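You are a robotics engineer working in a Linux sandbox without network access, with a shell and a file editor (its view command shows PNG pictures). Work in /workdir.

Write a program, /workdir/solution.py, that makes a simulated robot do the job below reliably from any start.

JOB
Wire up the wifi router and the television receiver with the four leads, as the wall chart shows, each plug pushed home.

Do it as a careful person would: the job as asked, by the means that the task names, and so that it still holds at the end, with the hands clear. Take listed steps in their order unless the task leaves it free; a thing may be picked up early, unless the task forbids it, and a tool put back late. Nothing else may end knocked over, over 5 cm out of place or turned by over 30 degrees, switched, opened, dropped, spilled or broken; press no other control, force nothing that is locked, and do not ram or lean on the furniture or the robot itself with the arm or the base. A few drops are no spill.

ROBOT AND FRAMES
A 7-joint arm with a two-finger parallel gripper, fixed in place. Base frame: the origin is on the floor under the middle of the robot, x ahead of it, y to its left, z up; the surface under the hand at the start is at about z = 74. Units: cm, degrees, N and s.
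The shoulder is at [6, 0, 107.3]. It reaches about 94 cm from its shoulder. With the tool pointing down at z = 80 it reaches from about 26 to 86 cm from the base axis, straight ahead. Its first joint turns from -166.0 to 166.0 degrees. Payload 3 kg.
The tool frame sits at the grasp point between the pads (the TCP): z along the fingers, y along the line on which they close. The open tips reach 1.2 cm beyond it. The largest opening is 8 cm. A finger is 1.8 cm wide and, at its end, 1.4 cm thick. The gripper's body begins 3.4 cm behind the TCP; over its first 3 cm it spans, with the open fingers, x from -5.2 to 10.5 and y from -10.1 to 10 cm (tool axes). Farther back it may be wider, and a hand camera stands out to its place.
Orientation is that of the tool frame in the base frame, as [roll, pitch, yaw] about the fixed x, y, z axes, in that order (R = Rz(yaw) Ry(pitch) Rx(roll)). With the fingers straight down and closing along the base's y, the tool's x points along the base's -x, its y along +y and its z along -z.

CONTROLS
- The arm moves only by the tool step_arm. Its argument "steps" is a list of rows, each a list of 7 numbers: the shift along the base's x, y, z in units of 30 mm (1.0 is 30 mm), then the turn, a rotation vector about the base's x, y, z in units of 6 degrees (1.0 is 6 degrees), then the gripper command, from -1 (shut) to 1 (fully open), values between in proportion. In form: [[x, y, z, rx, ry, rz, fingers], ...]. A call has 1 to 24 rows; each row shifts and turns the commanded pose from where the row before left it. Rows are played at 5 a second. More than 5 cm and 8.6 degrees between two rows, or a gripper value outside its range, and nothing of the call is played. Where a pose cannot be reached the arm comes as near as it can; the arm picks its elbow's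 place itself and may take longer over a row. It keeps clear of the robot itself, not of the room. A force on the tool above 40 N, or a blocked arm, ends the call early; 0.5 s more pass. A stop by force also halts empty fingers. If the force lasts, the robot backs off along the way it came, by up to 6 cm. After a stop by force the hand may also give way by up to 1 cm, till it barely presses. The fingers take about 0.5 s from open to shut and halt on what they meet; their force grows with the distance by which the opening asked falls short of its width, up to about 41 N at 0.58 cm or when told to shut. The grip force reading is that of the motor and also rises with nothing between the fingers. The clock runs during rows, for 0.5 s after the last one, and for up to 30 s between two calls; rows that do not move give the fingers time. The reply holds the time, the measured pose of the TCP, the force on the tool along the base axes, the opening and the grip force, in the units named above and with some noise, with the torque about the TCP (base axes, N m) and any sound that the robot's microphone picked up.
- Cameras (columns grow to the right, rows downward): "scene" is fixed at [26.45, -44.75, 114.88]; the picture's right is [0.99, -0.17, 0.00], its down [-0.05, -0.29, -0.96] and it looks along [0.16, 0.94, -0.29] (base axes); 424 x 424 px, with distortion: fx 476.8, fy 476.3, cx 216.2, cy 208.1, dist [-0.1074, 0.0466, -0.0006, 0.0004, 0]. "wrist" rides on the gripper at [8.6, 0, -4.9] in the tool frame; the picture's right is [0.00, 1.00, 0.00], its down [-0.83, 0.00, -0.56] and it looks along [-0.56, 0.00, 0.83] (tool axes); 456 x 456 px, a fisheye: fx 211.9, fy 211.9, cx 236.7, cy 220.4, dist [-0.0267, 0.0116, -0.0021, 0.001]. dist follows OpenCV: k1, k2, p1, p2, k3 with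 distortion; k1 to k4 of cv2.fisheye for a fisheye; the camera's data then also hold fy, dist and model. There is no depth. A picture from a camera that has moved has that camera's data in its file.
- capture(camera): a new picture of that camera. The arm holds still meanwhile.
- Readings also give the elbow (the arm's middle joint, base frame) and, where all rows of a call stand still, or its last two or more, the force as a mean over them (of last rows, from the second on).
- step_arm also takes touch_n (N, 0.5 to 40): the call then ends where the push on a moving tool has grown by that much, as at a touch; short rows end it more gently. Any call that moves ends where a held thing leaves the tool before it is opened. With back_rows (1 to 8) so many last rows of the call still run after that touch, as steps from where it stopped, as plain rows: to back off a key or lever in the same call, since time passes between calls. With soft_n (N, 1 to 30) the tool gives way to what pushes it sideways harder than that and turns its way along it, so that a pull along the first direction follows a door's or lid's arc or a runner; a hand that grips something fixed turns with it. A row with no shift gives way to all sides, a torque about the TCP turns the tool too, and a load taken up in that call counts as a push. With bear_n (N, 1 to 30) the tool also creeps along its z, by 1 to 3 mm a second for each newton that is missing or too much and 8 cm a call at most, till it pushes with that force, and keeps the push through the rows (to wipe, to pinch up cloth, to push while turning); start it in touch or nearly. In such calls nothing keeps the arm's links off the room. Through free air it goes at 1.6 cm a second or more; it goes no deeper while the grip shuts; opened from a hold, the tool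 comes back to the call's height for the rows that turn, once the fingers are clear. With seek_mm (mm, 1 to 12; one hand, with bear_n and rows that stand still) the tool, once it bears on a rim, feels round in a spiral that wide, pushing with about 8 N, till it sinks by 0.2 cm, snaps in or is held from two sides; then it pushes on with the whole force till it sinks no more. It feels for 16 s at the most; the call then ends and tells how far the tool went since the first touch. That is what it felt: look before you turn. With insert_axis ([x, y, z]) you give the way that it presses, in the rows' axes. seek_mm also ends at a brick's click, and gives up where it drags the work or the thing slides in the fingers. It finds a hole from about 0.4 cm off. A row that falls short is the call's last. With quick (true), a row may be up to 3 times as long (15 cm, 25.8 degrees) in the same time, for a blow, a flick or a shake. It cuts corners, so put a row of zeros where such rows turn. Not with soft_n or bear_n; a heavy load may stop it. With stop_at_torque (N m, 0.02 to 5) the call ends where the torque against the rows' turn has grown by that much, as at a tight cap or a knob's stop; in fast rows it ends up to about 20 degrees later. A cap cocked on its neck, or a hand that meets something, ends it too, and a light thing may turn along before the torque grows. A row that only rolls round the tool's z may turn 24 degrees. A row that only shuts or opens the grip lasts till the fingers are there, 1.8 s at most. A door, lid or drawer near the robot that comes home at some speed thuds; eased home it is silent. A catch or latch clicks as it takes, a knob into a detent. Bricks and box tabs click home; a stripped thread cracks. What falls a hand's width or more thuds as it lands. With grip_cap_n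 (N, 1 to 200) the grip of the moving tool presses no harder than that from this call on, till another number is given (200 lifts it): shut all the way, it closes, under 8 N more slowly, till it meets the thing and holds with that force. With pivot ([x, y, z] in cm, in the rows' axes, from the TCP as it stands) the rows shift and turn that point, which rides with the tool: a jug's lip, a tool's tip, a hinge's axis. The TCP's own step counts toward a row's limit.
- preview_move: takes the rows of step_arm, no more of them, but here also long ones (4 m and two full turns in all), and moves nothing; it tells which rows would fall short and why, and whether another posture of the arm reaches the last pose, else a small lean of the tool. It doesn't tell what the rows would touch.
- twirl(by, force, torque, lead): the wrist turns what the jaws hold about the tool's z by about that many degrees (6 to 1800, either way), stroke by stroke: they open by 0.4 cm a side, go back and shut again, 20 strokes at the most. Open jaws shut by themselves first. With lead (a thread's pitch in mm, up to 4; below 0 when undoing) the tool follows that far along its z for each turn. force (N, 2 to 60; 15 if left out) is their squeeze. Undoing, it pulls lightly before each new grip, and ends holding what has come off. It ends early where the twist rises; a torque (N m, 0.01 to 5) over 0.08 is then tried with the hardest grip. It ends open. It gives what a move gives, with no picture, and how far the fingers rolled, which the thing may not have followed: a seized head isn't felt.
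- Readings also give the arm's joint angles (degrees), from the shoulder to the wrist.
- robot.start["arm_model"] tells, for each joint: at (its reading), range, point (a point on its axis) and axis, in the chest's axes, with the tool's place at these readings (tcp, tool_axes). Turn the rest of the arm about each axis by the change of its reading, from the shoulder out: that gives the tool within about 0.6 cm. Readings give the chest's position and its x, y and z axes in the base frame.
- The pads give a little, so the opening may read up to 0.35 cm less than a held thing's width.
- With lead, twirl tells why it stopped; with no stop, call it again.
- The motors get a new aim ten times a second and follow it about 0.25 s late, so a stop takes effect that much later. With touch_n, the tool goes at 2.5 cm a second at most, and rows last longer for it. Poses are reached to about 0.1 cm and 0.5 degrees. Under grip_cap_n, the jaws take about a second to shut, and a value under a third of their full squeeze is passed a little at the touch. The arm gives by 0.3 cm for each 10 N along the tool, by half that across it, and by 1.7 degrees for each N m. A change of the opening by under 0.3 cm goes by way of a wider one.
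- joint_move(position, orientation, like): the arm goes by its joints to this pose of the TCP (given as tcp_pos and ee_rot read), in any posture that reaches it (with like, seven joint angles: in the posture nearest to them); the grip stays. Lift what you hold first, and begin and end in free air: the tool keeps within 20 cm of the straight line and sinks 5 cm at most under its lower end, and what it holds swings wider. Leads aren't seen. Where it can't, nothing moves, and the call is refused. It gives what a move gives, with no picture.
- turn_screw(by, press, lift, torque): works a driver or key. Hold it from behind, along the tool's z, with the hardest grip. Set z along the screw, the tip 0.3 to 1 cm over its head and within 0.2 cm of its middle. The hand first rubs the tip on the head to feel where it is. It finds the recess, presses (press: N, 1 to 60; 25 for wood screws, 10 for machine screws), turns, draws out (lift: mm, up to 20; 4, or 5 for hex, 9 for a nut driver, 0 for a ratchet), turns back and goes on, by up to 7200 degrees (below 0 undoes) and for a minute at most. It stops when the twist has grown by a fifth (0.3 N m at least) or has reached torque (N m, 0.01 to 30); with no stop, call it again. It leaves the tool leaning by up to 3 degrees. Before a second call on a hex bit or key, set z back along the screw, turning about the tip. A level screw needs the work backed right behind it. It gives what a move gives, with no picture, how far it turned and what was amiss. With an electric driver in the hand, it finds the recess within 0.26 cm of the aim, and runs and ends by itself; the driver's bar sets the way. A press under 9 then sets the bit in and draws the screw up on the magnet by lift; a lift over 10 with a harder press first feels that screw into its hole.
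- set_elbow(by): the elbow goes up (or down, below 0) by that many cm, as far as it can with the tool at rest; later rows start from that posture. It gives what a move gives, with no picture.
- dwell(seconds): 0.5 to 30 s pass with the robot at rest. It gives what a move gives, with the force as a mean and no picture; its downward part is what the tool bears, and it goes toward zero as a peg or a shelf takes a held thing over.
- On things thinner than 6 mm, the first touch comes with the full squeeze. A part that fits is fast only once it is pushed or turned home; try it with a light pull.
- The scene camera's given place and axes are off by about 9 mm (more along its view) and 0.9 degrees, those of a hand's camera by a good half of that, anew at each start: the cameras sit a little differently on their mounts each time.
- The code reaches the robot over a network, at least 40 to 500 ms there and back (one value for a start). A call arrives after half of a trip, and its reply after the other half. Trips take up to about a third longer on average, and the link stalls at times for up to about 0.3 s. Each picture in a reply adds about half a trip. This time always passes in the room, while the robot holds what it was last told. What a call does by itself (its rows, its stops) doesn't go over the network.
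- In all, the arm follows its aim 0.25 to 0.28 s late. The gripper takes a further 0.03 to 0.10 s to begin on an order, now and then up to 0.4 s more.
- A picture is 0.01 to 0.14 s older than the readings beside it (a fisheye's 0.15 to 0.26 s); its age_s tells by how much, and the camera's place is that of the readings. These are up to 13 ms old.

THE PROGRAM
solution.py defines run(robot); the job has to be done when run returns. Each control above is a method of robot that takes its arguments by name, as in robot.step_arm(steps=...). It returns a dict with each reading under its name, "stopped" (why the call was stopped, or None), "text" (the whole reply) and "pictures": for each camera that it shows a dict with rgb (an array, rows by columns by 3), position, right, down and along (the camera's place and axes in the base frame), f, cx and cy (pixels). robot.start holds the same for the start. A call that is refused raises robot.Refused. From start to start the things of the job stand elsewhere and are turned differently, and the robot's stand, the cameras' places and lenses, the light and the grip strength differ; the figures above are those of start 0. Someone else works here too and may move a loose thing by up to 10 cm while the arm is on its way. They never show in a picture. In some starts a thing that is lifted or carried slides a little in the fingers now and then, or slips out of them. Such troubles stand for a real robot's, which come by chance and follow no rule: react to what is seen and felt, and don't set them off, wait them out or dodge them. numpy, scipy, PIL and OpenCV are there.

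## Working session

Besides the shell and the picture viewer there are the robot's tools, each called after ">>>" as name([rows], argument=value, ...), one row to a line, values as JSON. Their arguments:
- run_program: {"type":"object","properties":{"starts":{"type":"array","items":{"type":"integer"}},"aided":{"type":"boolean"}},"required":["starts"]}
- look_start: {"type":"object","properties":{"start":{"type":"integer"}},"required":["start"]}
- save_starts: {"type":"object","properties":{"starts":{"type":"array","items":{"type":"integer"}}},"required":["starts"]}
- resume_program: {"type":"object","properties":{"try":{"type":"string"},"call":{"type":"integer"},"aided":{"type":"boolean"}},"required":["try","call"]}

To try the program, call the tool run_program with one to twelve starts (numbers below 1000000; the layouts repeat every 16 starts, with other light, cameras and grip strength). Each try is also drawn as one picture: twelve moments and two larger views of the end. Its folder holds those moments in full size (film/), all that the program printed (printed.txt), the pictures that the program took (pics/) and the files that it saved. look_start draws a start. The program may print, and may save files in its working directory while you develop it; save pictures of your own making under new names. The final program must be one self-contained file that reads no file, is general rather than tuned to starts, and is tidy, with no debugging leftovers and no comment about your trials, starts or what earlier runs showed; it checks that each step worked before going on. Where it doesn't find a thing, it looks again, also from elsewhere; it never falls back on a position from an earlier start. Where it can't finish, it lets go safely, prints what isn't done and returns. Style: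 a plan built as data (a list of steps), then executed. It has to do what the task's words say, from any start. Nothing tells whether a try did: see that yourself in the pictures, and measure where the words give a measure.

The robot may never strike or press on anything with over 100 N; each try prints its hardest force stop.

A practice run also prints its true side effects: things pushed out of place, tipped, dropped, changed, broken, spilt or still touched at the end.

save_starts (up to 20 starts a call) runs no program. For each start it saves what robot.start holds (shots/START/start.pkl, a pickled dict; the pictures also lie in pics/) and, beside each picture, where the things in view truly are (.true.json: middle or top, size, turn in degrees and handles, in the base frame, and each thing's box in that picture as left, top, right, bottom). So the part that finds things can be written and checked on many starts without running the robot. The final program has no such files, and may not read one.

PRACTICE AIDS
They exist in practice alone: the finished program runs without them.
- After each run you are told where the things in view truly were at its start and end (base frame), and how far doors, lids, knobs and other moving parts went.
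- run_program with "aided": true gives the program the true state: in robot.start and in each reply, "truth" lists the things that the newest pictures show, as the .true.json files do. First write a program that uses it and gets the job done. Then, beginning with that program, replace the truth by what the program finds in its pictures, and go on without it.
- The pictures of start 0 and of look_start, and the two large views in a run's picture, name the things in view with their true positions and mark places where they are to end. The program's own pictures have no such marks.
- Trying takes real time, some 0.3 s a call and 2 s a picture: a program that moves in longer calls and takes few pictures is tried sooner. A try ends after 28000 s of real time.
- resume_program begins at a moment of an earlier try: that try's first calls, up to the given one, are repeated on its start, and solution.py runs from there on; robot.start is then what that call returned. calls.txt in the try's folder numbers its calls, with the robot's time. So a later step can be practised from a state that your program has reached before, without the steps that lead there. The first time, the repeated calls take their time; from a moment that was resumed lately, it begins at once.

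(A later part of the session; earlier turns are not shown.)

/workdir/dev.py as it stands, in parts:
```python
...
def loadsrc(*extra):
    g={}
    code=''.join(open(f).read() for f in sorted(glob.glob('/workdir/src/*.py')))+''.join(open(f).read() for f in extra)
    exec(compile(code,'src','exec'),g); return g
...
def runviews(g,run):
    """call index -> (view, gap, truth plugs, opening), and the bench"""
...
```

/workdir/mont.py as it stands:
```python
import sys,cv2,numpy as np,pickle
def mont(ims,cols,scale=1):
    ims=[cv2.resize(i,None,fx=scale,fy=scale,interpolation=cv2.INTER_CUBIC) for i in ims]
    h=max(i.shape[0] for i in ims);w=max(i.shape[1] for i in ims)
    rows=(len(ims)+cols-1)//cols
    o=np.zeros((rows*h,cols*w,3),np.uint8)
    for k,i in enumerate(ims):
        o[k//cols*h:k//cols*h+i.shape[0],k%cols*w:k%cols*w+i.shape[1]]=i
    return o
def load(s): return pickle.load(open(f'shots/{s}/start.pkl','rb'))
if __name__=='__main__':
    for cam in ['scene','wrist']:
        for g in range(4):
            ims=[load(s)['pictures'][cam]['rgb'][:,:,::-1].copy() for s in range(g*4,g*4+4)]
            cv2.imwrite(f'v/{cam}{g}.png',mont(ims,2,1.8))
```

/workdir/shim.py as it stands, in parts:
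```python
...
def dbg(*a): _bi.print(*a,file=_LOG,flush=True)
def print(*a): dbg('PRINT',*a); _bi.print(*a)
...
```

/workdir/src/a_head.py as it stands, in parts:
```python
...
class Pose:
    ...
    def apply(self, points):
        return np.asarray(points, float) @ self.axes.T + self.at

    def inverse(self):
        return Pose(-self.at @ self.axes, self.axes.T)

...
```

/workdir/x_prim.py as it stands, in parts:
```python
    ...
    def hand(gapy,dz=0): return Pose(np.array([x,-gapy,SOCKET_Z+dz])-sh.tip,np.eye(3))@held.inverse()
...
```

>>> run_program(starts=[16,19,20,21,23,26,27,28,29,30,22,24], aided=true)

```text
start 16: the program ran to its end; ended at 625 s after 349 calls; force stops 0; side effects: none; picture: runs/011_start16/film.png
truly, at the start (base frame, cm): yellow lead middle [37.5, 17.7, 74.2]; yellow plug middle [33.2, 35.0, 74.7], turned -33.0 degrees; yellow plug middle [55.0, 20.9, 74.7], turned -33.0 degrees; blue lead middle [12.2, 48.8, 74.3]; blue plug middle [11.0, 66.6, 74.7], turned -43.0 degrees; blue plug middle [30.0, 48.8, 74.7], turned -43.0 degrees; red lead middle [17.0, 49.5, 74.3]; red plug middle [16.4, 59.7, 74.6], turned -29.0 degrees; red plug middle [26.0, 54.4, 74.6], turned -29.0 degrees; black lead middle [36.8, 22.7, 74.3]; black plug middle [42.7, 31.0, 74.6], turned -68.0 degrees; black plug middle [46.8, 20.8, 74.6], turned -68.0 degrees; blue face cloth middle [66.6, -15.0, 75.5], its own corners [[60.6, -7.4, 74.3], [68.3, -9.4, 74.1], [75.8, -19.6, 74.3], [57.4, -20.1, 74.1]], 31% lying open; folded yellow t-shirt middle [51.3, -27.4, 77.0], turned -44.0 degrees; folded yellow t-shirt middle [51.2, -26.8, 75.0], turned -46.0 degrees
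truly, at the end (base frame, cm): yellow lead middle [20.0, 51.5, 75.4]; yellow plug middle [19.3, 69.2, 77.6], turned -45.0 degrees; yellow plug middle [37.7, 50.8, 77.6], turned -45.0 degrees; blue lead middle [45.7, 25.9, 75.4]; blue plug middle [44.8, 43.7, 77.6], turned -45.0 degrees; blue plug middle [63.2, 25.3, 77.6], turned -45.0 degrees; red lead middle [24.1, 52.1, 76.7]; red plug middle [26.3, 62.0, 77.6], turned -45.0 degrees; red plug middle [34.1, 54.2, 77.6], turned -45.0 degrees; black lead middle [46.0, 30.1, 76.7]; black plug middle [48.1, 40.1, 77.6], turned -46.0 degrees; black plug middle [56.0, 32.3, 77.7], turned -45.0 degrees
Done: all eight plugs are home.

start 19: the program ran to its end; ended at 623 s after 348 calls; force stops 0; side effects: none; picture: runs/011_start19/film.png
truly, at the start (base frame, cm): yellow lead middle [31.4, 16.3, 74.2]; yellow plug middle [28.7, 33.9, 74.7], turned -38.0 degrees; yellow plug middle [49.1, 17.8, 74.7], turned -38.0 degrees; blue lead middle [5.7, 44.4, 74.3]; blue plug middle [7.2, 62.2, 74.7], turned -52.0 degrees; blue plug middle [23.3, 41.7, 74.7], turned -52.0 degrees; red lead middle [15.2, 46.4, 74.3]; red plug middle [16.1, 56.6, 74.6], turned -38.0 degrees; red plug middle [24.8, 49.8, 74.6], turned -38.0 degrees; black lead middle [37.1, 21.8, 74.3]; black plug middle [37.4, 32.0, 74.6], turned -35.0 degrees; black plug middle [46.5, 25.8, 74.6], turned -35.0 degrees
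truly, at the end (base frame, cm): yellow lead middle [12.9, 51.7, 75.4]; yellow plug middle [12.3, 69.2, 77.6], turned -45.0 degrees; yellow plug middle [30.6, 50.8, 77.6], turned -45.0 degrees; blue lead middle [38.5, 25.9, 75.4]; blue plug middle [37.7, 43.7, 77.6], turned -45.0 degrees; blue plug middle [56.1, 25.3, 77.6], turned -45.0 degrees; red lead middle [17.0, 52.0, 76.7]; red plug middle [19.2, 62.0, 77.6], turned -45.0 degrees; red plug middle [27.0, 54.2, 77.6], turned -45.0 degrees; black lead middle [39.0, 30.1, 76.7]; black plug middle [41.1, 40.1, 77.6], turned -45.0 degrees; black plug middle [48.9, 32.3, 77.6], turned -45.0 degrees
Done: all eight plugs are home.

start 20: the program ran to its end; ended at 674 s after 372 calls; force stops 0; side effects: none; picture: runs/011_start20/film.png
truly, at the start (base frame, cm): yellow lead middle [34.2, 28.5, 74.3]; yellow plug middle [35.1, 46.2, 74.7], turned -49.0 degrees; yellow plug middle [52.0, 26.5, 74.7], turned -49.0 degrees; blue lead middle [12.9, 54.6, 74.3]; blue plug middle [13.2, 72.5, 74.7], turned -48.0 degrees; blue plug middle [30.7, 53.2, 74.7], turned -48.0 degrees; red lead middle [13.0, 62.1, 74.3]; red plug middle [18.9, 70.5, 74.6], turned -68.0 degrees; red plug middle [23.0, 60.3, 74.6], turned -68.0 degrees; black lead middle [37.1, 32.1, 74.3]; black plug middle [42.6, 40.7, 74.6], turned -65.0 degrees; black plug middle [47.3, 30.8, 74.6], turned -65.0 degrees
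truly, at the end (base frame, cm): yellow lead middle [19.9, 58.7, 75.4]; yellow plug middle [19.3, 76.3, 77.6], turned -45.0 degrees; yellow plug middle [37.7, 57.9, 77.6], turned -45.0 degrees; blue lead middle [45.6, 33.0, 75.4]; blue plug middle [44.8, 50.8, 77.6], turned -45.0 degrees; blue plug middle [63.2, 32.4, 77.6], turned -45.0 degrees; red lead middle [24.1, 59.1, 76.6]; red plug middle [26.3, 69.1, 77.6], turned -45.0 degrees; red plug middle [34.1, 61.3, 77.6], turned -45.0 degrees; black lead middle [46.0, 37.2, 76.8]; black plug middle [48.2, 47.1, 77.6], turned -45.0 degrees; black plug middle [55.9, 39.4, 77.6], turned -45.0 degrees
Done: all eight plugs are home.

start 21: the program ran to its end; ended at 618 s after 350 calls; force stops 0; side effects: none; picture: runs/011_start21/film.png
truly, at the start (base frame, cm): yellow lead middle [46.3, 26.0, 74.3]; yellow plug middle [47.6, 43.7, 74.7], turned -51.0 degrees; yellow plug middle [64.0, 23.5, 74.7], turned -51.0 degrees; blue lead middle [20.1, 42.8, 74.3]; blue plug middle [23.0, 60.4, 74.7], turned -56.0 degrees; blue plug middle [37.4, 38.7, 74.7], turned -56.0 degrees; red lead middle [22.6, 43.7, 74.3]; red plug middle [23.5, 53.9, 74.6], turned -38.0 degrees; red plug middle [32.2, 47.2, 74.6], turned -38.0 degrees; black lead middle [41.4, 24.7, 74.7]; black plug middle [46.2, 33.7, 74.7], turned -61.0 degrees; black plug middle [51.5, 24.1, 74.7], turned -60.0 degrees
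truly, at the end (base frame, cm): yellow lead middle [27.1, 51.6, 75.4]; yellow plug middle [26.4, 69.2, 77.6], turned -45.0 degrees; yellow plug middle [44.8, 50.8, 77.6], turned -45.0 degrees; blue lead middle [52.7, 26.0, 75.4]; blue plug middle [51.9, 43.7, 77.6], turned -45.0 degrees; blue plug middle [70.3, 25.3, 77.6], turned -45.0 degrees; red lead middle [31.2, 52.1, 76.6]; red plug middle [33.4, 62.0, 77.6], turned -45.0 degrees; red plug middle [41.1, 54.2, 77.6], turned -45.0 degrees; black lead middle [53.1, 30.1, 76.7]; black plug middle [55.3, 40.0, 77.6], turned -45.0 degrees; black plug middle [63.0, 32.2, 77.7], turned -45.0 degrees
Done: all eight plugs are home.

start 23: the program ran to its end; ended at 559 s after 291 calls; force stops 0; side effects: none; picture: runs/011_start23/film.png
truly, at the start (base frame, cm): yellow lead middle [41.7, 11.1, 74.3]; yellow plug middle [41.0, 28.4, 74.7], turned -47.0 degrees; yellow plug middle [60.1, 10.8, 74.7], turned -49.0 degrees; blue lead middle [16.2, 37.6, 74.3]; blue plug middle [14.3, 55.3, 74.7], turned -41.0 degrees; blue plug middle [34.0, 38.4, 74.7], turned -41.0 degrees; red lead middle [22.3, 34.1, 74.3]; red plug middle [18.9, 43.7, 74.6], turned -13.0 degrees; red plug middle [29.6, 41.2, 74.6], turned -13.0 degrees; black lead middle [39.8, 12.5, 74.4]; black plug middle [40.8, 22.5, 74.6], turned -39.0 degrees; black plug middle [49.1, 16.3, 74.6], turned -35.0 degrees
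truly, at the end (base frame, cm): yellow lead middle [19.2, 35.0, 74.3]; yellow plug middle [17.3, 50.6, 74.7], turned -78.0 degrees; yellow plug middle [40.3, 23.2, 74.7], turned -104.0 degrees; blue lead middle [48.2, 16.6, 75.4]; blue plug middle [48.3, 33.1, 77.6], turned -45.0 degrees; blue plug middle [66.7, 14.7, 77.6], turned -45.0 degrees; red lead middle [27.6, 41.4, 76.7]; red plug middle [29.8, 51.4, 77.6], turned -45.0 degrees; red plug middle [37.6, 43.6, 77.6], turned -45.0 degrees; black lead middle [49.6, 19.5, 76.7]; black plug middle [51.7, 29.4, 77.7], turned -45.0 degrees; black plug middle [59.5, 21.7, 77.6], turned -45.0 degrees
yellow lead: a place is out of reach; looking again
Could not connect the yellow lead: router WAN to panel WIFI: a place is out of reach
Could not check the red lead: a place is out of reach
Could not check the black lead: a place is out of reach
Could not check the blue lead: a place is out of reach
Could not check the yellow lead: a place is out of reach
Not done: the red plug is not seen home in router POWER; the red plug is not seen home in panel POWER; the black plug is not seen home in panel SCREEN; the black plug is not seen home in receiver VIDEO; the yellow plug is not seen home in router WAN; the yellow plug is not seen home in panel WIFI; the blue plug is not seen home in panel FILMS; the blue plug is not seen home in receiver LAN

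start 26: the program ran to its end; ended at 662 s after 373 calls; force stops 0; side effects: none; picture: runs/011_start26/film.png
truly, at the start (base frame, cm): yellow lead middle [46.3, 14.7, 74.2]; yellow plug middle [38.8, 30.8, 74.7], turned -22.0 degrees; yellow plug middle [62.9, 21.1, 74.7], turned -22.0 degrees; blue lead middle [22.4, 50.9, 74.3]; blue plug middle [22.1, 68.7, 74.7], turned -46.0 degrees; blue plug middle [40.2, 50.0, 74.7], turned -46.0 degrees; red lead middle [24.7, 51.7, 74.3]; red plug middle [28.1, 61.3, 74.6], turned -52.0 degrees; red plug middle [34.8, 52.6, 74.6], turned -52.0 degrees; black lead middle [47.1, 25.9, 74.3]; black plug middle [52.7, 34.4, 74.6], turned -66.0 degrees; black plug middle [57.2, 24.3, 74.6], turned -66.0 degrees
truly, at the end (base frame, cm): yellow lead middle [27.1, 51.6, 75.4]; yellow plug middle [26.4, 69.2, 77.6], turned -45.0 degrees; yellow plug middle [44.8, 50.8, 77.6], turned -45.0 degrees; blue lead middle [52.7, 26.0, 75.3]; blue plug middle [51.8, 43.7, 77.5], turned -45.0 degrees; blue plug middle [70.3, 25.3, 77.6], turned -45.0 degrees; red lead middle [31.1, 52.1, 76.7]; red plug middle [33.3, 62.0, 77.6], turned -45.0 degrees; red plug middle [41.1, 54.2, 77.6], turned -45.0 degrees; black lead middle [53.1, 30.1, 76.8]; black plug middle [55.3, 40.0, 77.6], turned -45.0 degrees; black plug middle [63.0, 32.3, 77.6], turned -45.0 degrees
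Done: all eight plugs are home.

start 27: the program ran to its end; ended at 807 s after 442 calls; force stops 0; side effects: none; picture: runs/011_start27/film.png
truly, at the start (base frame, cm): yellow lead middle [46.6, 20.7, 74.3]; yellow plug middle [46.3, 35.1, 74.7], turned -50.0 degrees; yellow plug middle [63.0, 15.1, 74.7], turned -50.0 degrees; blue lead middle [21.5, 39.8, 74.3]; blue plug middle [16.0, 56.7, 74.7], turned -29.0 degrees; blue plug middle [38.8, 44.1, 74.7], turned -29.0 degrees; red lead middle [19.2, 43.4, 74.3]; red plug middle [23.4, 52.6, 74.6], turned -57.0 degrees; red plug middle [29.4, 43.4, 74.6], turned -57.0 degrees; black lead middle [36.2, 20.9, 74.3]; black plug middle [41.2, 29.9, 74.6], turned -62.0 degrees; black plug middle [46.4, 20.2, 74.7], turned -62.0 degrees
truly, at the end (base frame, cm): yellow lead middle [23.6, 51.5, 75.5]; yellow plug middle [22.9, 65.6, 77.6], turned -45.0 degrees; yellow plug middle [41.3, 47.3, 77.6], turned -45.0 degrees; blue lead middle [48.6, 22.8, 75.3]; blue plug middle [48.3, 40.2, 77.6], turned -45.0 degrees; blue plug middle [66.7, 21.8, 77.6], turned -45.0 degrees; red lead middle [27.6, 48.5, 76.7]; red plug middle [29.8, 58.5, 77.6], turned -45.0 degrees; red plug middle [37.6, 50.7, 77.6], turned -45.0 degrees; black lead middle [49.6, 26.6, 76.6]; black plug middle [51.7, 36.5, 77.6], turned -45.0 degrees; black plug middle [59.5, 28.7, 77.6], turned -45.0 degrees
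Done: all eight plugs are home.

start 28: the program ran to its end; ended at 588 s after 349 calls; force stops 0; side effects: none; picture: runs/011_start28/film.png
truly, at the start (base frame, cm): yellow lead middle [42.1, 29.4, 74.3]; yellow plug middle [44.6, 47.0, 74.7], turned -55.0 degrees; yellow plug middle [59.5, 25.7, 74.7], turned -55.0 degrees; blue lead middle [16.8, 58.0, 74.3]; blue plug middle [24.9, 73.8, 74.7], turned -74.0 degrees; blue plug middle [32.0, 48.8, 74.7], turned -74.0 degrees; red lead middle [23.3, 54.6, 74.3]; red plug middle [25.8, 64.5, 74.6], turned -47.0 degrees; red plug middle [33.3, 56.5, 74.6], turned -47.0 degrees; black lead middle [47.4, 34.7, 74.3]; black plug middle [50.7, 44.4, 74.6], turned -51.0 degrees; black plug middle [57.6, 35.8, 74.6], turned -51.0 degrees
truly, at the end (base frame, cm): yellow lead middle [27.1, 58.7, 75.4]; yellow plug middle [26.4, 76.3, 77.6], turned -45.0 degrees; yellow plug middle [44.8, 57.9, 77.6], turned -45.0 degrees; blue lead middle [52.7, 33.0, 75.4]; blue plug middle [51.9, 50.8, 77.6], turned -45.0 degrees; blue plug middle [70.3, 32.4, 77.6], turned -45.0 degrees; red lead middle [31.2, 59.1, 76.8]; red plug middle [33.4, 69.1, 77.6], turned -45.0 degrees; red plug middle [41.1, 61.3, 77.6], turned -45.0 degrees; black lead middle [53.1, 37.2, 76.7]; black plug middle [55.3, 47.1, 77.6], turned -45.0 degrees; black plug middle [63.0, 39.4, 77.6], turned -45.0 degrees
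Done: all eight plugs are home.

start 29: the program ran to its end; ended at 741 s after 395 calls; force stops 0; side effects: none; picture: runs/011_start29/film.png
truly, at the start (base frame, cm): yellow lead middle [34.4, 22.4, 74.3]; yellow plug middle [37.0, 40.0, 74.7], turned -55.0 degrees; yellow plug middle [51.8, 18.6, 74.7], turned -55.0 degrees; blue lead middle [7.8, 51.8, 74.3]; blue plug middle [14.9, 68.1, 74.7], turned -70.0 degrees; blue plug middle [23.6, 43.6, 74.7], turned -70.0 degrees; red lead middle [17.1, 47.8, 74.3]; red plug middle [17.7, 58.0, 74.6], turned -35.0 degrees; red plug middle [26.6, 51.6, 74.6], turned -35.0 degrees; black lead middle [45.6, 24.5, 74.3]; black plug middle [47.6, 34.5, 74.6], turned -44.0 degrees; black plug middle [55.5, 26.8, 74.6], turned -44.0 degrees
truly, at the end (base frame, cm): yellow lead middle [16.4, 55.2, 75.4]; yellow plug middle [15.8, 72.7, 77.6], turned -45.0 degrees; yellow plug middle [34.2, 54.3, 77.6], turned -45.0 degrees; blue lead middle [42.1, 29.5, 75.4]; blue plug middle [41.3, 47.3, 77.6], turned -45.0 degrees; blue plug middle [59.7, 28.9, 77.6], turned -45.0 degrees; red lead middle [20.6, 55.6, 76.7]; red plug middle [22.7, 65.5, 77.6], turned -45.0 degrees; red plug middle [30.5, 57.7, 77.6], turned -45.0 degrees; black lead middle [42.5, 33.7, 76.6]; black plug middle [44.6, 43.6, 77.6], turned -45.0 degrees; black plug middle [52.4, 35.8, 77.6], turned -45.0 degrees
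Done: all eight plugs are home.

start 30: the program ran to its end; ended at 678 s after 396 calls; force stops 0; side effects: none; picture: runs/011_start30/film.png
truly, at the start (base frame, cm): yellow lead middle [32.4, 26.3, 74.3]; yellow plug middle [31.7, 44.1, 74.7], turned -45.0 degrees; yellow plug middle [50.2, 25.8, 74.7], turned -45.0 degrees; blue lead middle [14.2, 54.8, 74.3]; blue plug middle [13.0, 70.7, 74.7], turned -48.0 degrees; blue plug middle [30.5, 51.6, 74.7], turned -48.0 degrees; red lead middle [8.5, 43.9, 74.3]; red plug middle [14.4, 52.3, 74.7], turned -68.0 degrees; red plug middle [18.6, 42.1, 74.6], turned -68.0 degrees; black lead middle [31.6, 29.2, 74.3]; black plug middle [32.7, 39.4, 74.6], turned -39.0 degrees; black plug middle [41.3, 32.5, 74.6], turned -39.0 degrees
truly, at the end (base frame, cm): yellow lead middle [13.0, 58.5, 75.3]; yellow plug middle [12.3, 76.3, 77.6], turned -45.0 degrees; yellow plug middle [30.6, 57.9, 77.6], turned -45.0 degrees; blue lead middle [39.6, 34.9, 75.4]; blue plug middle [37.7, 50.8, 77.6], turned -45.0 degrees; blue plug middle [56.1, 32.4, 77.6], turned -45.0 degrees; red lead middle [17.0, 59.1, 76.7]; red plug middle [19.2, 69.1, 77.7], turned -45.0 degrees; red plug middle [27.0, 61.3, 77.5], turned -45.0 degrees; black lead middle [38.9, 37.2, 76.7]; black plug middle [41.1, 47.1, 77.6], turned -45.0 degrees; black plug middle [48.9, 39.3, 77.6], turned -45.0 degrees
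Done: all eight plugs are home.

start 22: the program ran to its end; ended at 971 s after 440 calls; force stops 0; side effects: none; picture: runs/011_start22/film.png
truly, at the start (base frame, cm): yellow lead middle [27.6, 25.0, 74.1]; yellow plug middle [27.5, 42.7, 74.7], turned -47.0 degrees; yellow plug middle [45.4, 23.8, 74.7], turned -46.0 degrees; blue lead middle [13.9, 42.3, 74.3]; blue plug middle [14.2, 60.1, 74.7], turned -48.0 degrees; blue plug middle [31.6, 40.8, 74.7], turned -48.0 degrees; red lead middle [16.5, 54.1, 74.3]; red plug middle [20.1, 64.2, 74.6], turned -54.0 degrees; red plug middle [26.5, 55.2, 74.6], turned -54.0 degrees; black lead middle [34.1, 35.1, 74.3]; black plug middle [37.6, 45.3, 74.6], turned -56.0 degrees; black plug middle [43.7, 36.2, 74.6], turned -56.0 degrees
truly, at the end (base frame, cm): yellow lead middle [13.0, 58.6, 75.4]; yellow plug middle [12.3, 76.2, 77.6], turned -44.0 degrees; yellow plug middle [30.7, 57.8, 77.6], turned -44.0 degrees; blue lead middle [38.5, 33.1, 75.4]; blue plug middle [37.7, 50.8, 77.6], turned -45.0 degrees; blue plug middle [56.1, 32.4, 77.6], turned -45.0 degrees; red lead middle [16.7, 59.2, 76.5]; red plug middle [19.2, 69.1, 77.6], turned -45.0 degrees; red plug middle [26.9, 61.1, 77.6], turned -44.0 degrees; black lead middle [39.8, 36.5, 76.7]; black plug middle [41.1, 47.1, 77.6], turned -45.0 degrees; black plug middle [48.9, 39.3, 77.6], turned -45.0 degrees
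Done: all eight plugs are home.

start 24: the program ran to its end; ended at 780 s after 418 calls; force stops 0; side effects: none; picture: runs/011_start24/film.png
truly, at the start (base frame, cm): yellow lead middle [45.5, 17.6, 74.4]; yellow plug middle [44.6, 35.4, 74.8], turned -44.0 degrees; yellow plug middle [63.3, 17.3, 74.7], turned -44.0 degrees; blue lead middle [13.7, 39.1, 74.1]; blue plug middle [17.9, 56.4, 74.7], turned -61.0 degrees; blue plug middle [30.7, 33.7, 74.7], turned -61.0 degrees; red lead middle [27.0, 38.8, 74.3]; red plug middle [24.8, 48.8, 74.6], turned -20.0 degrees; red plug middle [35.2, 45.0, 74.6], turned -20.0 degrees; black lead middle [40.4, 29.4, 74.3]; black plug middle [41.8, 39.5, 74.6], turned -41.0 degrees; black plug middle [50.1, 32.3, 74.6], turned -41.0 degrees
truly, at the end (base frame, cm): yellow lead middle [24.0, 47.6, 75.4]; yellow plug middle [22.9, 65.6, 77.6], turned -45.0 degrees; yellow plug middle [41.3, 47.3, 77.6], turned -44.0 degrees; blue lead middle [49.1, 22.4, 75.4]; blue plug middle [48.3, 40.2, 77.6], turned -45.0 degrees; blue plug middle [66.7, 21.8, 77.6], turned -45.0 degrees; red lead middle [27.7, 48.5, 76.6]; red plug middle [29.8, 58.5, 77.6], turned -45.0 degrees; red plug middle [37.6, 50.7, 77.6], turned -45.0 degrees; black lead middle [49.6, 26.6, 76.6]; black plug middle [51.7, 36.5, 77.6], turned -45.0 degrees; black plug middle [59.5, 28.7, 77.6], turned -45.0 degrees
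Done: all eight plugs are home.
```

```bash
cd /workdir; tail -32 runs/011_start23/dbg.txt | cut -c1-220 | head -24; for s in 16 19 20 21 22 24 26 27 28 29 30; do echo "== $s drags $(grep -c '] drag' runs/011_start$s/dbg.txt)"; grep -e '!' -e SLID -e SHORT -e PRESS -e LAY -e False.False -e 'True False' runs/011_start$s/dbg.txt | cut -c1-200; done
```

```text
[191 343s] scene red IN IN | bla IN IN | yel 3,-10,0.8/-1,1,-2 29,-9,0.7/-4,2,-3 | blu -32,-11,0.8/35,1,9 -2,-10,0.9/11,3,2 []
[197 354s] plug blue 1 [-2.2, -9.9] 11.0 err ([0.15, -0.06, 0.07], 0, 90)
[209 398s] push receiver LAN True True 1.54 [-0.04, 0.08, -0.04]
[226 422s] scene red IN IN | bla IN IN | yel 3,-10,0.8/-1,1,-2 29,-9,0.7/-4,2,-1 | blu -5,-15,0.9/58,8,9 IN ['blu>yel', 'blu>yel']
[232 432s] plug blue 0 [-5.2, -15.3] 58.0 err ([0.11, -0.03, 0.07], 1, 90)
[242 462s] push panel FILMS True True 1.53 [-0.02, 0.05, 0.07]
[258 486s] scene red IN IN | bla IN IN | yel 3,-10,0.8/-1,1,-2 29,-9,0.7/-4,2,-1 | blu IN IN ['blu>yel']
   hindered yellow 0 False move yellow [-1.4, 5.1, 3.8, 17.1, 7.9, 3.0]
[258 486s] drag ('yellow', [2.9, -18.3, 0.3], -5, 4.0, [-36.0, 0.0])
[282 543s] scene red IN IN | bla IN IN | yel -29,-11,0.8/-33,0,-5 6,-14,0.7/-59,3,-5 | blu IN IN ['blu>yel']
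     ! 283 out of reach, approached as far as the arm can: row 17 (row 17: joint 1 at its end (1 is at the shoulder); short by 3.0 cm and 1.0 degrees)
     ! joints 283 [163.7, -86.0, -93.0, 130.5, -87.2, 85.2, 95.4]
PRINT yellow lead: a place is out of reach; looking again
     ! joints 284 [163.6, -83.9, -92.6, 130.6, -85.3, 84.1, 95.2]
     ! joints 285 [163.6, -83.9, -92.7, 130.6, -85.3, 84.1, 95.2]
     ! 286 out of reach, approached as far as the arm can: row 1 (row 1: joint 1 at its end (1 is at the shoulder); short by 3.1 cm and 4.0 degrees)
     ! joints 286 [163.5, -94.4, -89.5, 130.7, -90.8, 93.2, 95.2]
PRINT Could not connect the yellow lead: router WAN to panel WIFI: a place is out of reach
     ! 287 out of reach, approached as far as the arm can: row 1 (row 1: joint 1 at its end (1 is at the shoulder); short by 3.2 cm and 4.0 degrees)
     ! joints 287 [163.7, -91.8, -90.2, 130.8, -89.3, 91.0, 95.4]
PRINT Could not check the red lead: a place is out of reach
     ! 288 out of reach, approached as far as the arm can: row 1 (row 1: joint 1 at its end (1 is at the shoulder); short by 3.2 cm and 4.0 degrees)
     ! joints 288 [163.7, -91.7, -90.2, 130.9, -89.2, 91.0, 95.0]
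PRINT Could not check the black lead: a place is out of reach
== 16 drags 2
== 19 drags 2
== 20 drags 3
== 21 drags 2
== 22 drags 6
== 24 drags 5
   DRAG SHORT [-1.3, -19.0, 1.5]
== 26 drags 3
[261 454s] SLID? gap 1.57 held [-0.32, 0.0, 0.72] true-held [0.0, 0.06, -0.02] 97
== 27 drags 6
== 28 drags 2
== 29 drags 4
== 30 drags 4
```

View /workdir/runs/011_start23/film.png

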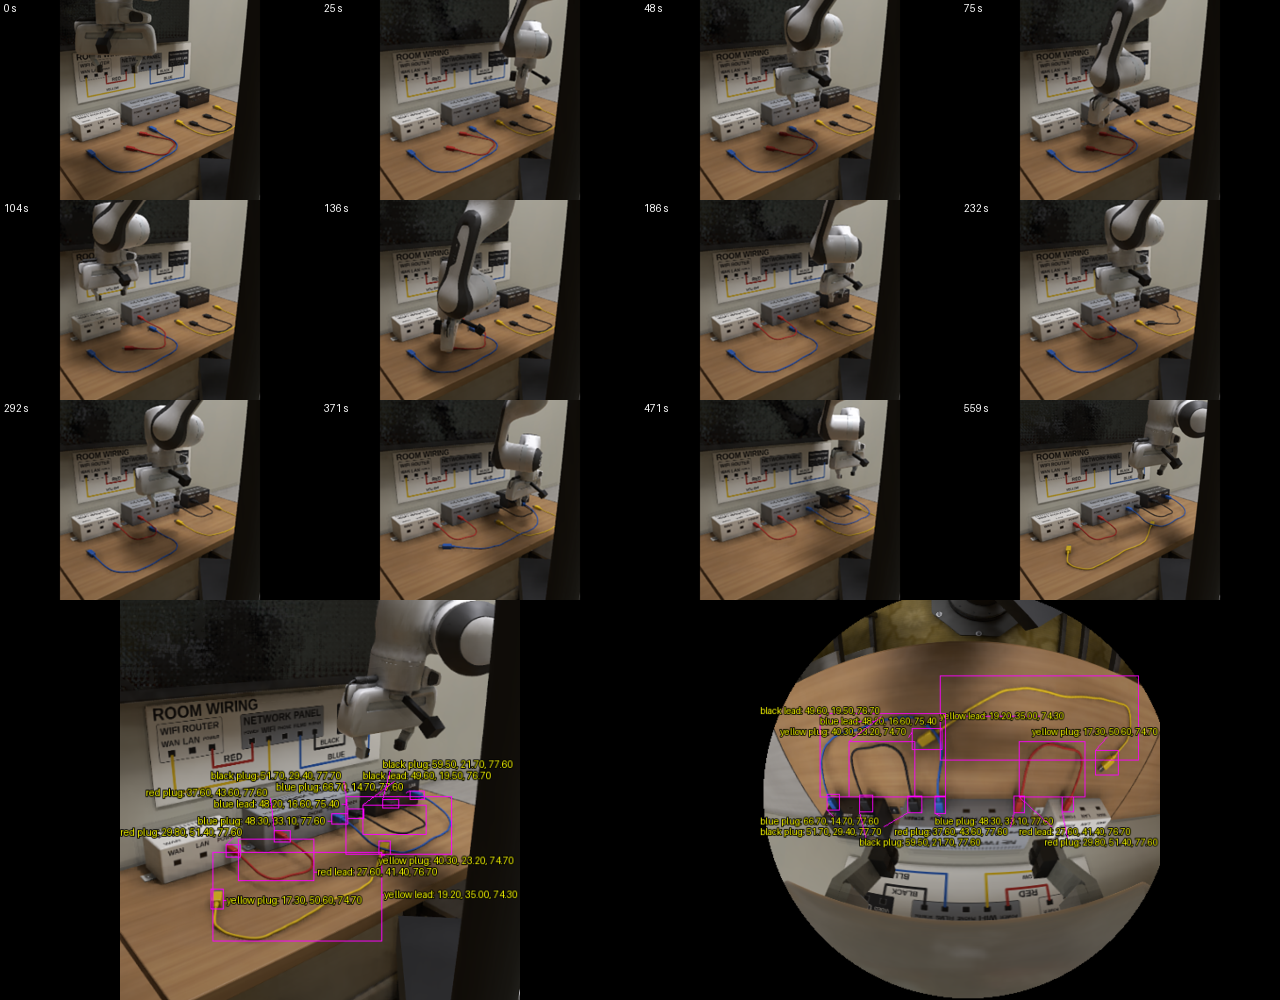

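```bash
cd /workdir && head -1 runs/011_start23/dbg.txt; cat > t_joint.py <<'EOF'
from dev import *
def hist(run):
    L=pickle.load(open(run+'/rec.pkl','rb')); (at,ax),_=pickle.load(open(run+'/cal.pkl','rb'))
    return [(i,(np.array(r['tcp_pos'])-at)@ax,np.array(r['joint angles']),(np.array(r['elbow'])-at)@ax) for i,(n,k,r) in enumerate(L) if 'joint angles' in r]
if __name__=='__main__':
    for run in sys.argv[1:]:
        H=hist(run)[3:]; J=np.array([h[2] for h in H]); E=np.array([h[3] for h in H])
        print(run[5:],open(run+'/dbg.txt').readline().split('shoulder')[1].strip(),'min',J.min(0).round().astype(int),'max',J.max(0).round().astype(int),'elbow zmin',E[:,2].min().round())
EOF
python t_joint.py runs/011_*; python - <<'EOF'
from t_joint import *
H=hist('runs/011_start23')
for i,p,j,e in H:
    if 245<=i<=284 or 20<i<40: print(i,p.round().astype(int),j.round().astype(int),e.round().astype(int))
L=pickle.load(open('runs/011_start23/rec.pkl','rb')); print(L[0][2]['arm_model']['range'])
EOF
```

```text
bench [45.78, 37.57, 74.02] shoulder [-1.6, -54.7]
011_start16 [8.5, -59.6] min [ -4 -18 -16  90 -46   5 -51] max [ 76  51  45 158  32  54  75] elbow zmin 47.0
011_start19 [13.6, -54.7] min [ 20 -23 -43  94 -24  -2 -61] max [106  48  29 163  50  53  76] elbow zmin 49.0
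011_start20 [13.6, -64.7] min [ 20  -6 -26  66 -26  12 -48] max [ 97  62  27 144  38  61  66] elbow zmin 41.0
011_start21 [3.5, -64.7] min [ 14  -9 -25  88 -21   8 -53] max [ 83  50  21 148  30  54  60] elbow zmin 47.0
011_start22 [18.4, -59.8] min [-24 -17  -9  68 -64   6 -64] max [ 82  63  60 159  17  64 119] elbow zmin 41.0
011_start23 [-1.6, -54.7] min [  27  -94 -125  109  -91    4 -105] max [164  45  12 167  64  93  95] elbow zmin 31.0
011_start24 [3.5, -59.7] min [  2 -18 -23 100 -30   0 -57] max [ 83  44  35 165  34  51  66] elbow zmin 51.0
011_start26 [3.5, -64.7] min [  6  -9 -16  86 -28   4 -49] max [ 73  51  30 156  25  54  75] elbow zmin 47.0
011_start27 [3.4, -59.7] min [ 16 -17 -43  99 -17  -3 -91] max [107  45  23 170  39  51 108] elbow zmin 50.0
011_start28 [8.5, -69.7] min [  5   0 -22  59 -35   8 -45] max [ 85  65  34 148  30  63 106] elbow zmin 39.0
011_start29 [13.5, -59.7] min [ -8 -17 -23  82 -54   3 -51] max [ 91  53  50 162  39  58  96] elbow zmin 46.0
011_start30 [18.6, -59.7] min [-35 -11  -8  69 -60   6 -28] max [ 87  60  72 156   7  65 119] elbow zmin 42.0
22 [-17  -7  24] [ 66  -4  -2 140  -4  36  22] [ -4 -49  65]
24 [-36 -19  16] [ 83  10   4 133   8  45  36] [-11 -44  63]
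26 [-24  -5  17] [ 72  13  -2 128   1  40  24] [ -8 -41  62]
28 [-12 -19  16] [ 65  -7  -4 154   3  42  13] [ -2 -51  66]
30 [ 0 -5 17] [ 54   6 -11 138   2  36  -3] [ -2 -43  64]
32 [ 12 -19  16] [ 51  -6 -27 152  -9  43 -13] [  2 -51  65]
34 [24 -5 17] [ 43  16 -26 125  10  41 -34] [  2 -39  62]
36 [ 36 -19  16] [ 35  16 -35 128   3  46 -47] [  6 -41  62]
38 [-20  -9  10] [ 71  15  -4 139   3  26 -12] [ -8 -40  62]
245 [ 36 -19  16] [ 61  26 -61 127  21  49 -60] [  1 -36  60]
247 [24 -5 17] [ 70  25 -53 124  28  45 -47] [ -3 -36  60]
249 [ 12 -19  16] [ 90 -14 -67 152 -24  45  -2] [  7 -52  65]
251 [ 0 -5 17] [104  13 -60 137  19  38 -15] [ -7 -43  63]
253 [-12 -19  16] [114 -12 -56 154 -12  43  24] [  3 -49  66]
255 [-24  -5  17] [119  20 -50 127  22  42   9] [-15 -44  61]
257 [-36 -19  16] [131  14 -44 132  22  48  26] [-14 -48  62]
259 [  3 -18   5] [ 86  16 -38 158  44  14 -34] [ -8 -41  62]
261 [  3 -18   1] [ 74  24 -23 153  60  10 -48] [ -8 -36  59]
262 [  3 -18   1] [ 74  24 -23 153  60  10 -48] [ -8 -36  59]
263 [-14 -18   5] [110  17 -39 154  36  20  -2] [-14 -44  61]
264 [-33 -18   5] [123  26 -32 138  36  24  20] [-20 -46  58]
265 [-33 -18   2] [119  32 -26 135  43  20  15] [-23 -45  56]
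266 [-33 -18   2] [119  32 -26 135  43  20  15] [-23 -45  56]
267 [-34 -18  12] [134  16 -45 140  23  30  29] [-16 -49  62]
268 [-34 -18  12] [134  17 -44 139  23  30  30] [-16 -48  62]
269 [-36 -19  16] [130  14 -43 132  22  48  26] [-15 -48  62]
271 [-24  -5  17] [118  20 -49 127  22  42   9] [-15 -44  61]
273 [-12 -19  16] [116 -14 -58 154 -13  43  25] [  4 -49  65]
275 [ 0 -5 17] [107  14 -62 137  20  39 -16] [ -8 -43  63]
277 [ 12 -19  16] [ 92 -15 -69 152 -25  46  -1] [  8 -53  64]
279 [24 -5 17] [ 142  -27 -122  123  -33   47   -5] [ 16 -46  59]
281 [ 36 -19  16] [ 126  -22 -125  127  -33   52  -22] [ 15 -50  61]
283 [-19  -8  11] [164 -86 -93 130 -87  85  95] [ 22 -32  35]
284 [-19  -8  12] [164 -84 -93 131 -85  84  95] [ 22 -33  36]
[[-164.0, 164.0], [-99.0, 99.0], [-164.0, 164.0], [6.0, 174.0], [-164.0, 164.0], [-33.0, 179.0], [-209.0, 119.0]]
```

```bash
cd /workdir && cat > t_moved.py <<'EOF'
from dev import *
import re
g=loadsrc(); globals().update(g)
for run in sys.argv[1:]:
    try: SC=pickle.load(open(run+'/scenes.pkl','rb'))
    except Exception: continue
    acts=[(int(m.group(1)),m.group(2)) for m in re.finditer(r"\[(\d+) \d+s\] (?:plug |drag \(')(\w+)",open(run+'/dbg.txt').read())]
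    S=[(i,s) for i,s in SC if isinstance(s,dict)]
    for (i,a),(j,b) in zip(S,S[1:]):
        handled={c for k,c in acts if i<=k<j}
        for c in a:
            d=[np.linalg.norm(p[0]-q[0]) for p,q in zip(a[c][1],b[c][1])]
            if c not in handled and max(d)>1.5: print(run[5:],j,c,np.round(d,1),'while',handled)
EOF
python t_moved.py runs/010_* runs/011_*
python - <<'EOF'
from dev import *
g=loadsrc(); V,B=runviews(g,'runs/011_start26')
for k in V:
    if 250<k<263: print(k,V[k][1],[(V[k][0].hand.inverse().apply(t[1]).round(2),t[3]) for t in V[k][2] if np.linalg.norm(t[1]-V[k][0].hand.at)<8])
EOF
sed -n '/^\[2[3-6][0-9] /p' runs/011_start26/dbg.txt | cut -c1-200
```

```text
010_start1 69 black [9.  0.7] while set()
010_start1 123 black [0. 8.] while set()
010_start1 156 red [13.9  1.4] while set()
010_start1 189 red [ 0.  10.4] while set()
010_start1 246 yellow [45.4 27.7] while set()
010_start1 279 yellow [ 0.  18.3] while set()
010_start1 314 blue [17.3 31.6] while set()
010_start1 347 blue [23.7  0. ] while set()
010_start11 70 red [ 1.1 11.3] while set()
010_start11 103 red [8.3 0. ] while set()
010_start11 126 black [0.1 3.6] while {'yellow'}
010_start11 181 black [ 1.6 17.6] while set()
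010_start11 213 black [11.3  0. ] while set()
010_start11 248 yellow [59.3 40.4] while set()
010_start15 69 red [7.9 0.5] while set()
010_start15 101 red [0.  6.2] while set()
010_start15 134 black [10.1  1.5] while set()
010_start15 167 black [ 0. 16.] while set()
010_start15 202 yellow [34.8 26.2] while set()
010_start15 235 yellow [ 0.  15.2] while set()
010_start15 270 blue [17.2 35.4] while set()
010_start15 323 blue [18.  0.] while set()
010_start2 70 black [6.  0.3] while set()
010_start2 103 black [0. 6.] while set()
010_start2 136 red [ 2.2 11.1] while set()
010_start2 169 red [13.8  0. ] while set()
010_start2 248 yellow [35.7 24.7] while set()
010_start2 281 yellow [ 0.  16.7] while set()
010_start2 335 blue [0.  8.9] while set()
010_start2 390 blue [19.6  0. ] while set()
010_start6 69 red [0.1 6.8] while set()
010_start6 123 red [13.3  0. ] while set()
010_start6 155 black [0.2 6.7] while set()
010_start6 210 black [6.3 0. ] while set()
010_start6 245 yellow [36.9 21.3] while set()
010_start6 267 blue [ 0.1 15.1] while {'yellow'}
010_start6 350 yellow [ 0.  16.8] while set()
010_start6 404 blue [ 0.1 13.9] while set()
010_start6 458 blue [17.5  0. ] while set()
010_start8 92 black [ 3.6 10.4] while set()
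010_start8 145 black [14.2  0. ] while set()
010_start8 177 red [11.3  0.6] while set()
010_start8 210 red [0.  6.4] while set()
010_start8 267 yellow [43.  28.5] while set()
010_start8 300 yellow [ 0.  17.5] while set()
010_start8 335 blue [18.4 38.1] while set()
010_start8 390 blue [17.5  0. ] while set()
010_start9 70 red [ 0.8 10.3] while set()
010_start9 103 red [10.6  0. ] while set()
010_start9 136 black [11.4  0.9] while set()
010_start9 169 black [ 0.  12.1] while set()
010_start9 204 yellow [37.8 26.4] while set()
010_start9 237 yellow [ 0.  17.9] while set()
010_start9 292 blue [0.  9.5] while set()
010_start9 346 blue [16.2  0. ] while set()
011_start22 272 blue [ 0.1 15. ] while {'yellow'}
011_start27 127 black [0.  3.3] while {'yellow'}
011_start27 160 yellow [1.8 0.1] while {'black'}
011_start28 235 blue [0.  2.1] while {'yellow'}
251 4.94 []
253 4.94 []
255 4.94 [(array([0.05, 0.01, 5.87]), 90)]
259 1.57 [(array([-0.39, -0.04,  0.64]), 90)]
261 1.57 [(array([-0.38, -0.  ,  0.74]), 97)]
[232 409s] push receiver LAN True True 1.54 [-0.02, 0.1, -0.05]
[249 431s] scene red IN IN | bla IN IN | yel 5,-20,0.8/23,3,0 29,-10,0.8/21,-2,-3 | blu -4,-15,0.8/51,1,10 IN ['blu>yel', 'blu>yel']
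[255 440s] plug blue 0 [-4.4, -15.3] 50.0 err ([0.1, -0.01, 0.01], 0, 90)
[261 454s] SLID? gap 1.57 held [-0.32, 0.0, 0.72] true-held [0.0, 0.06, -0.02] 97
[265 464s] push panel FILMS True True 1.57 [-0.06, 0.01, -0.12]
```

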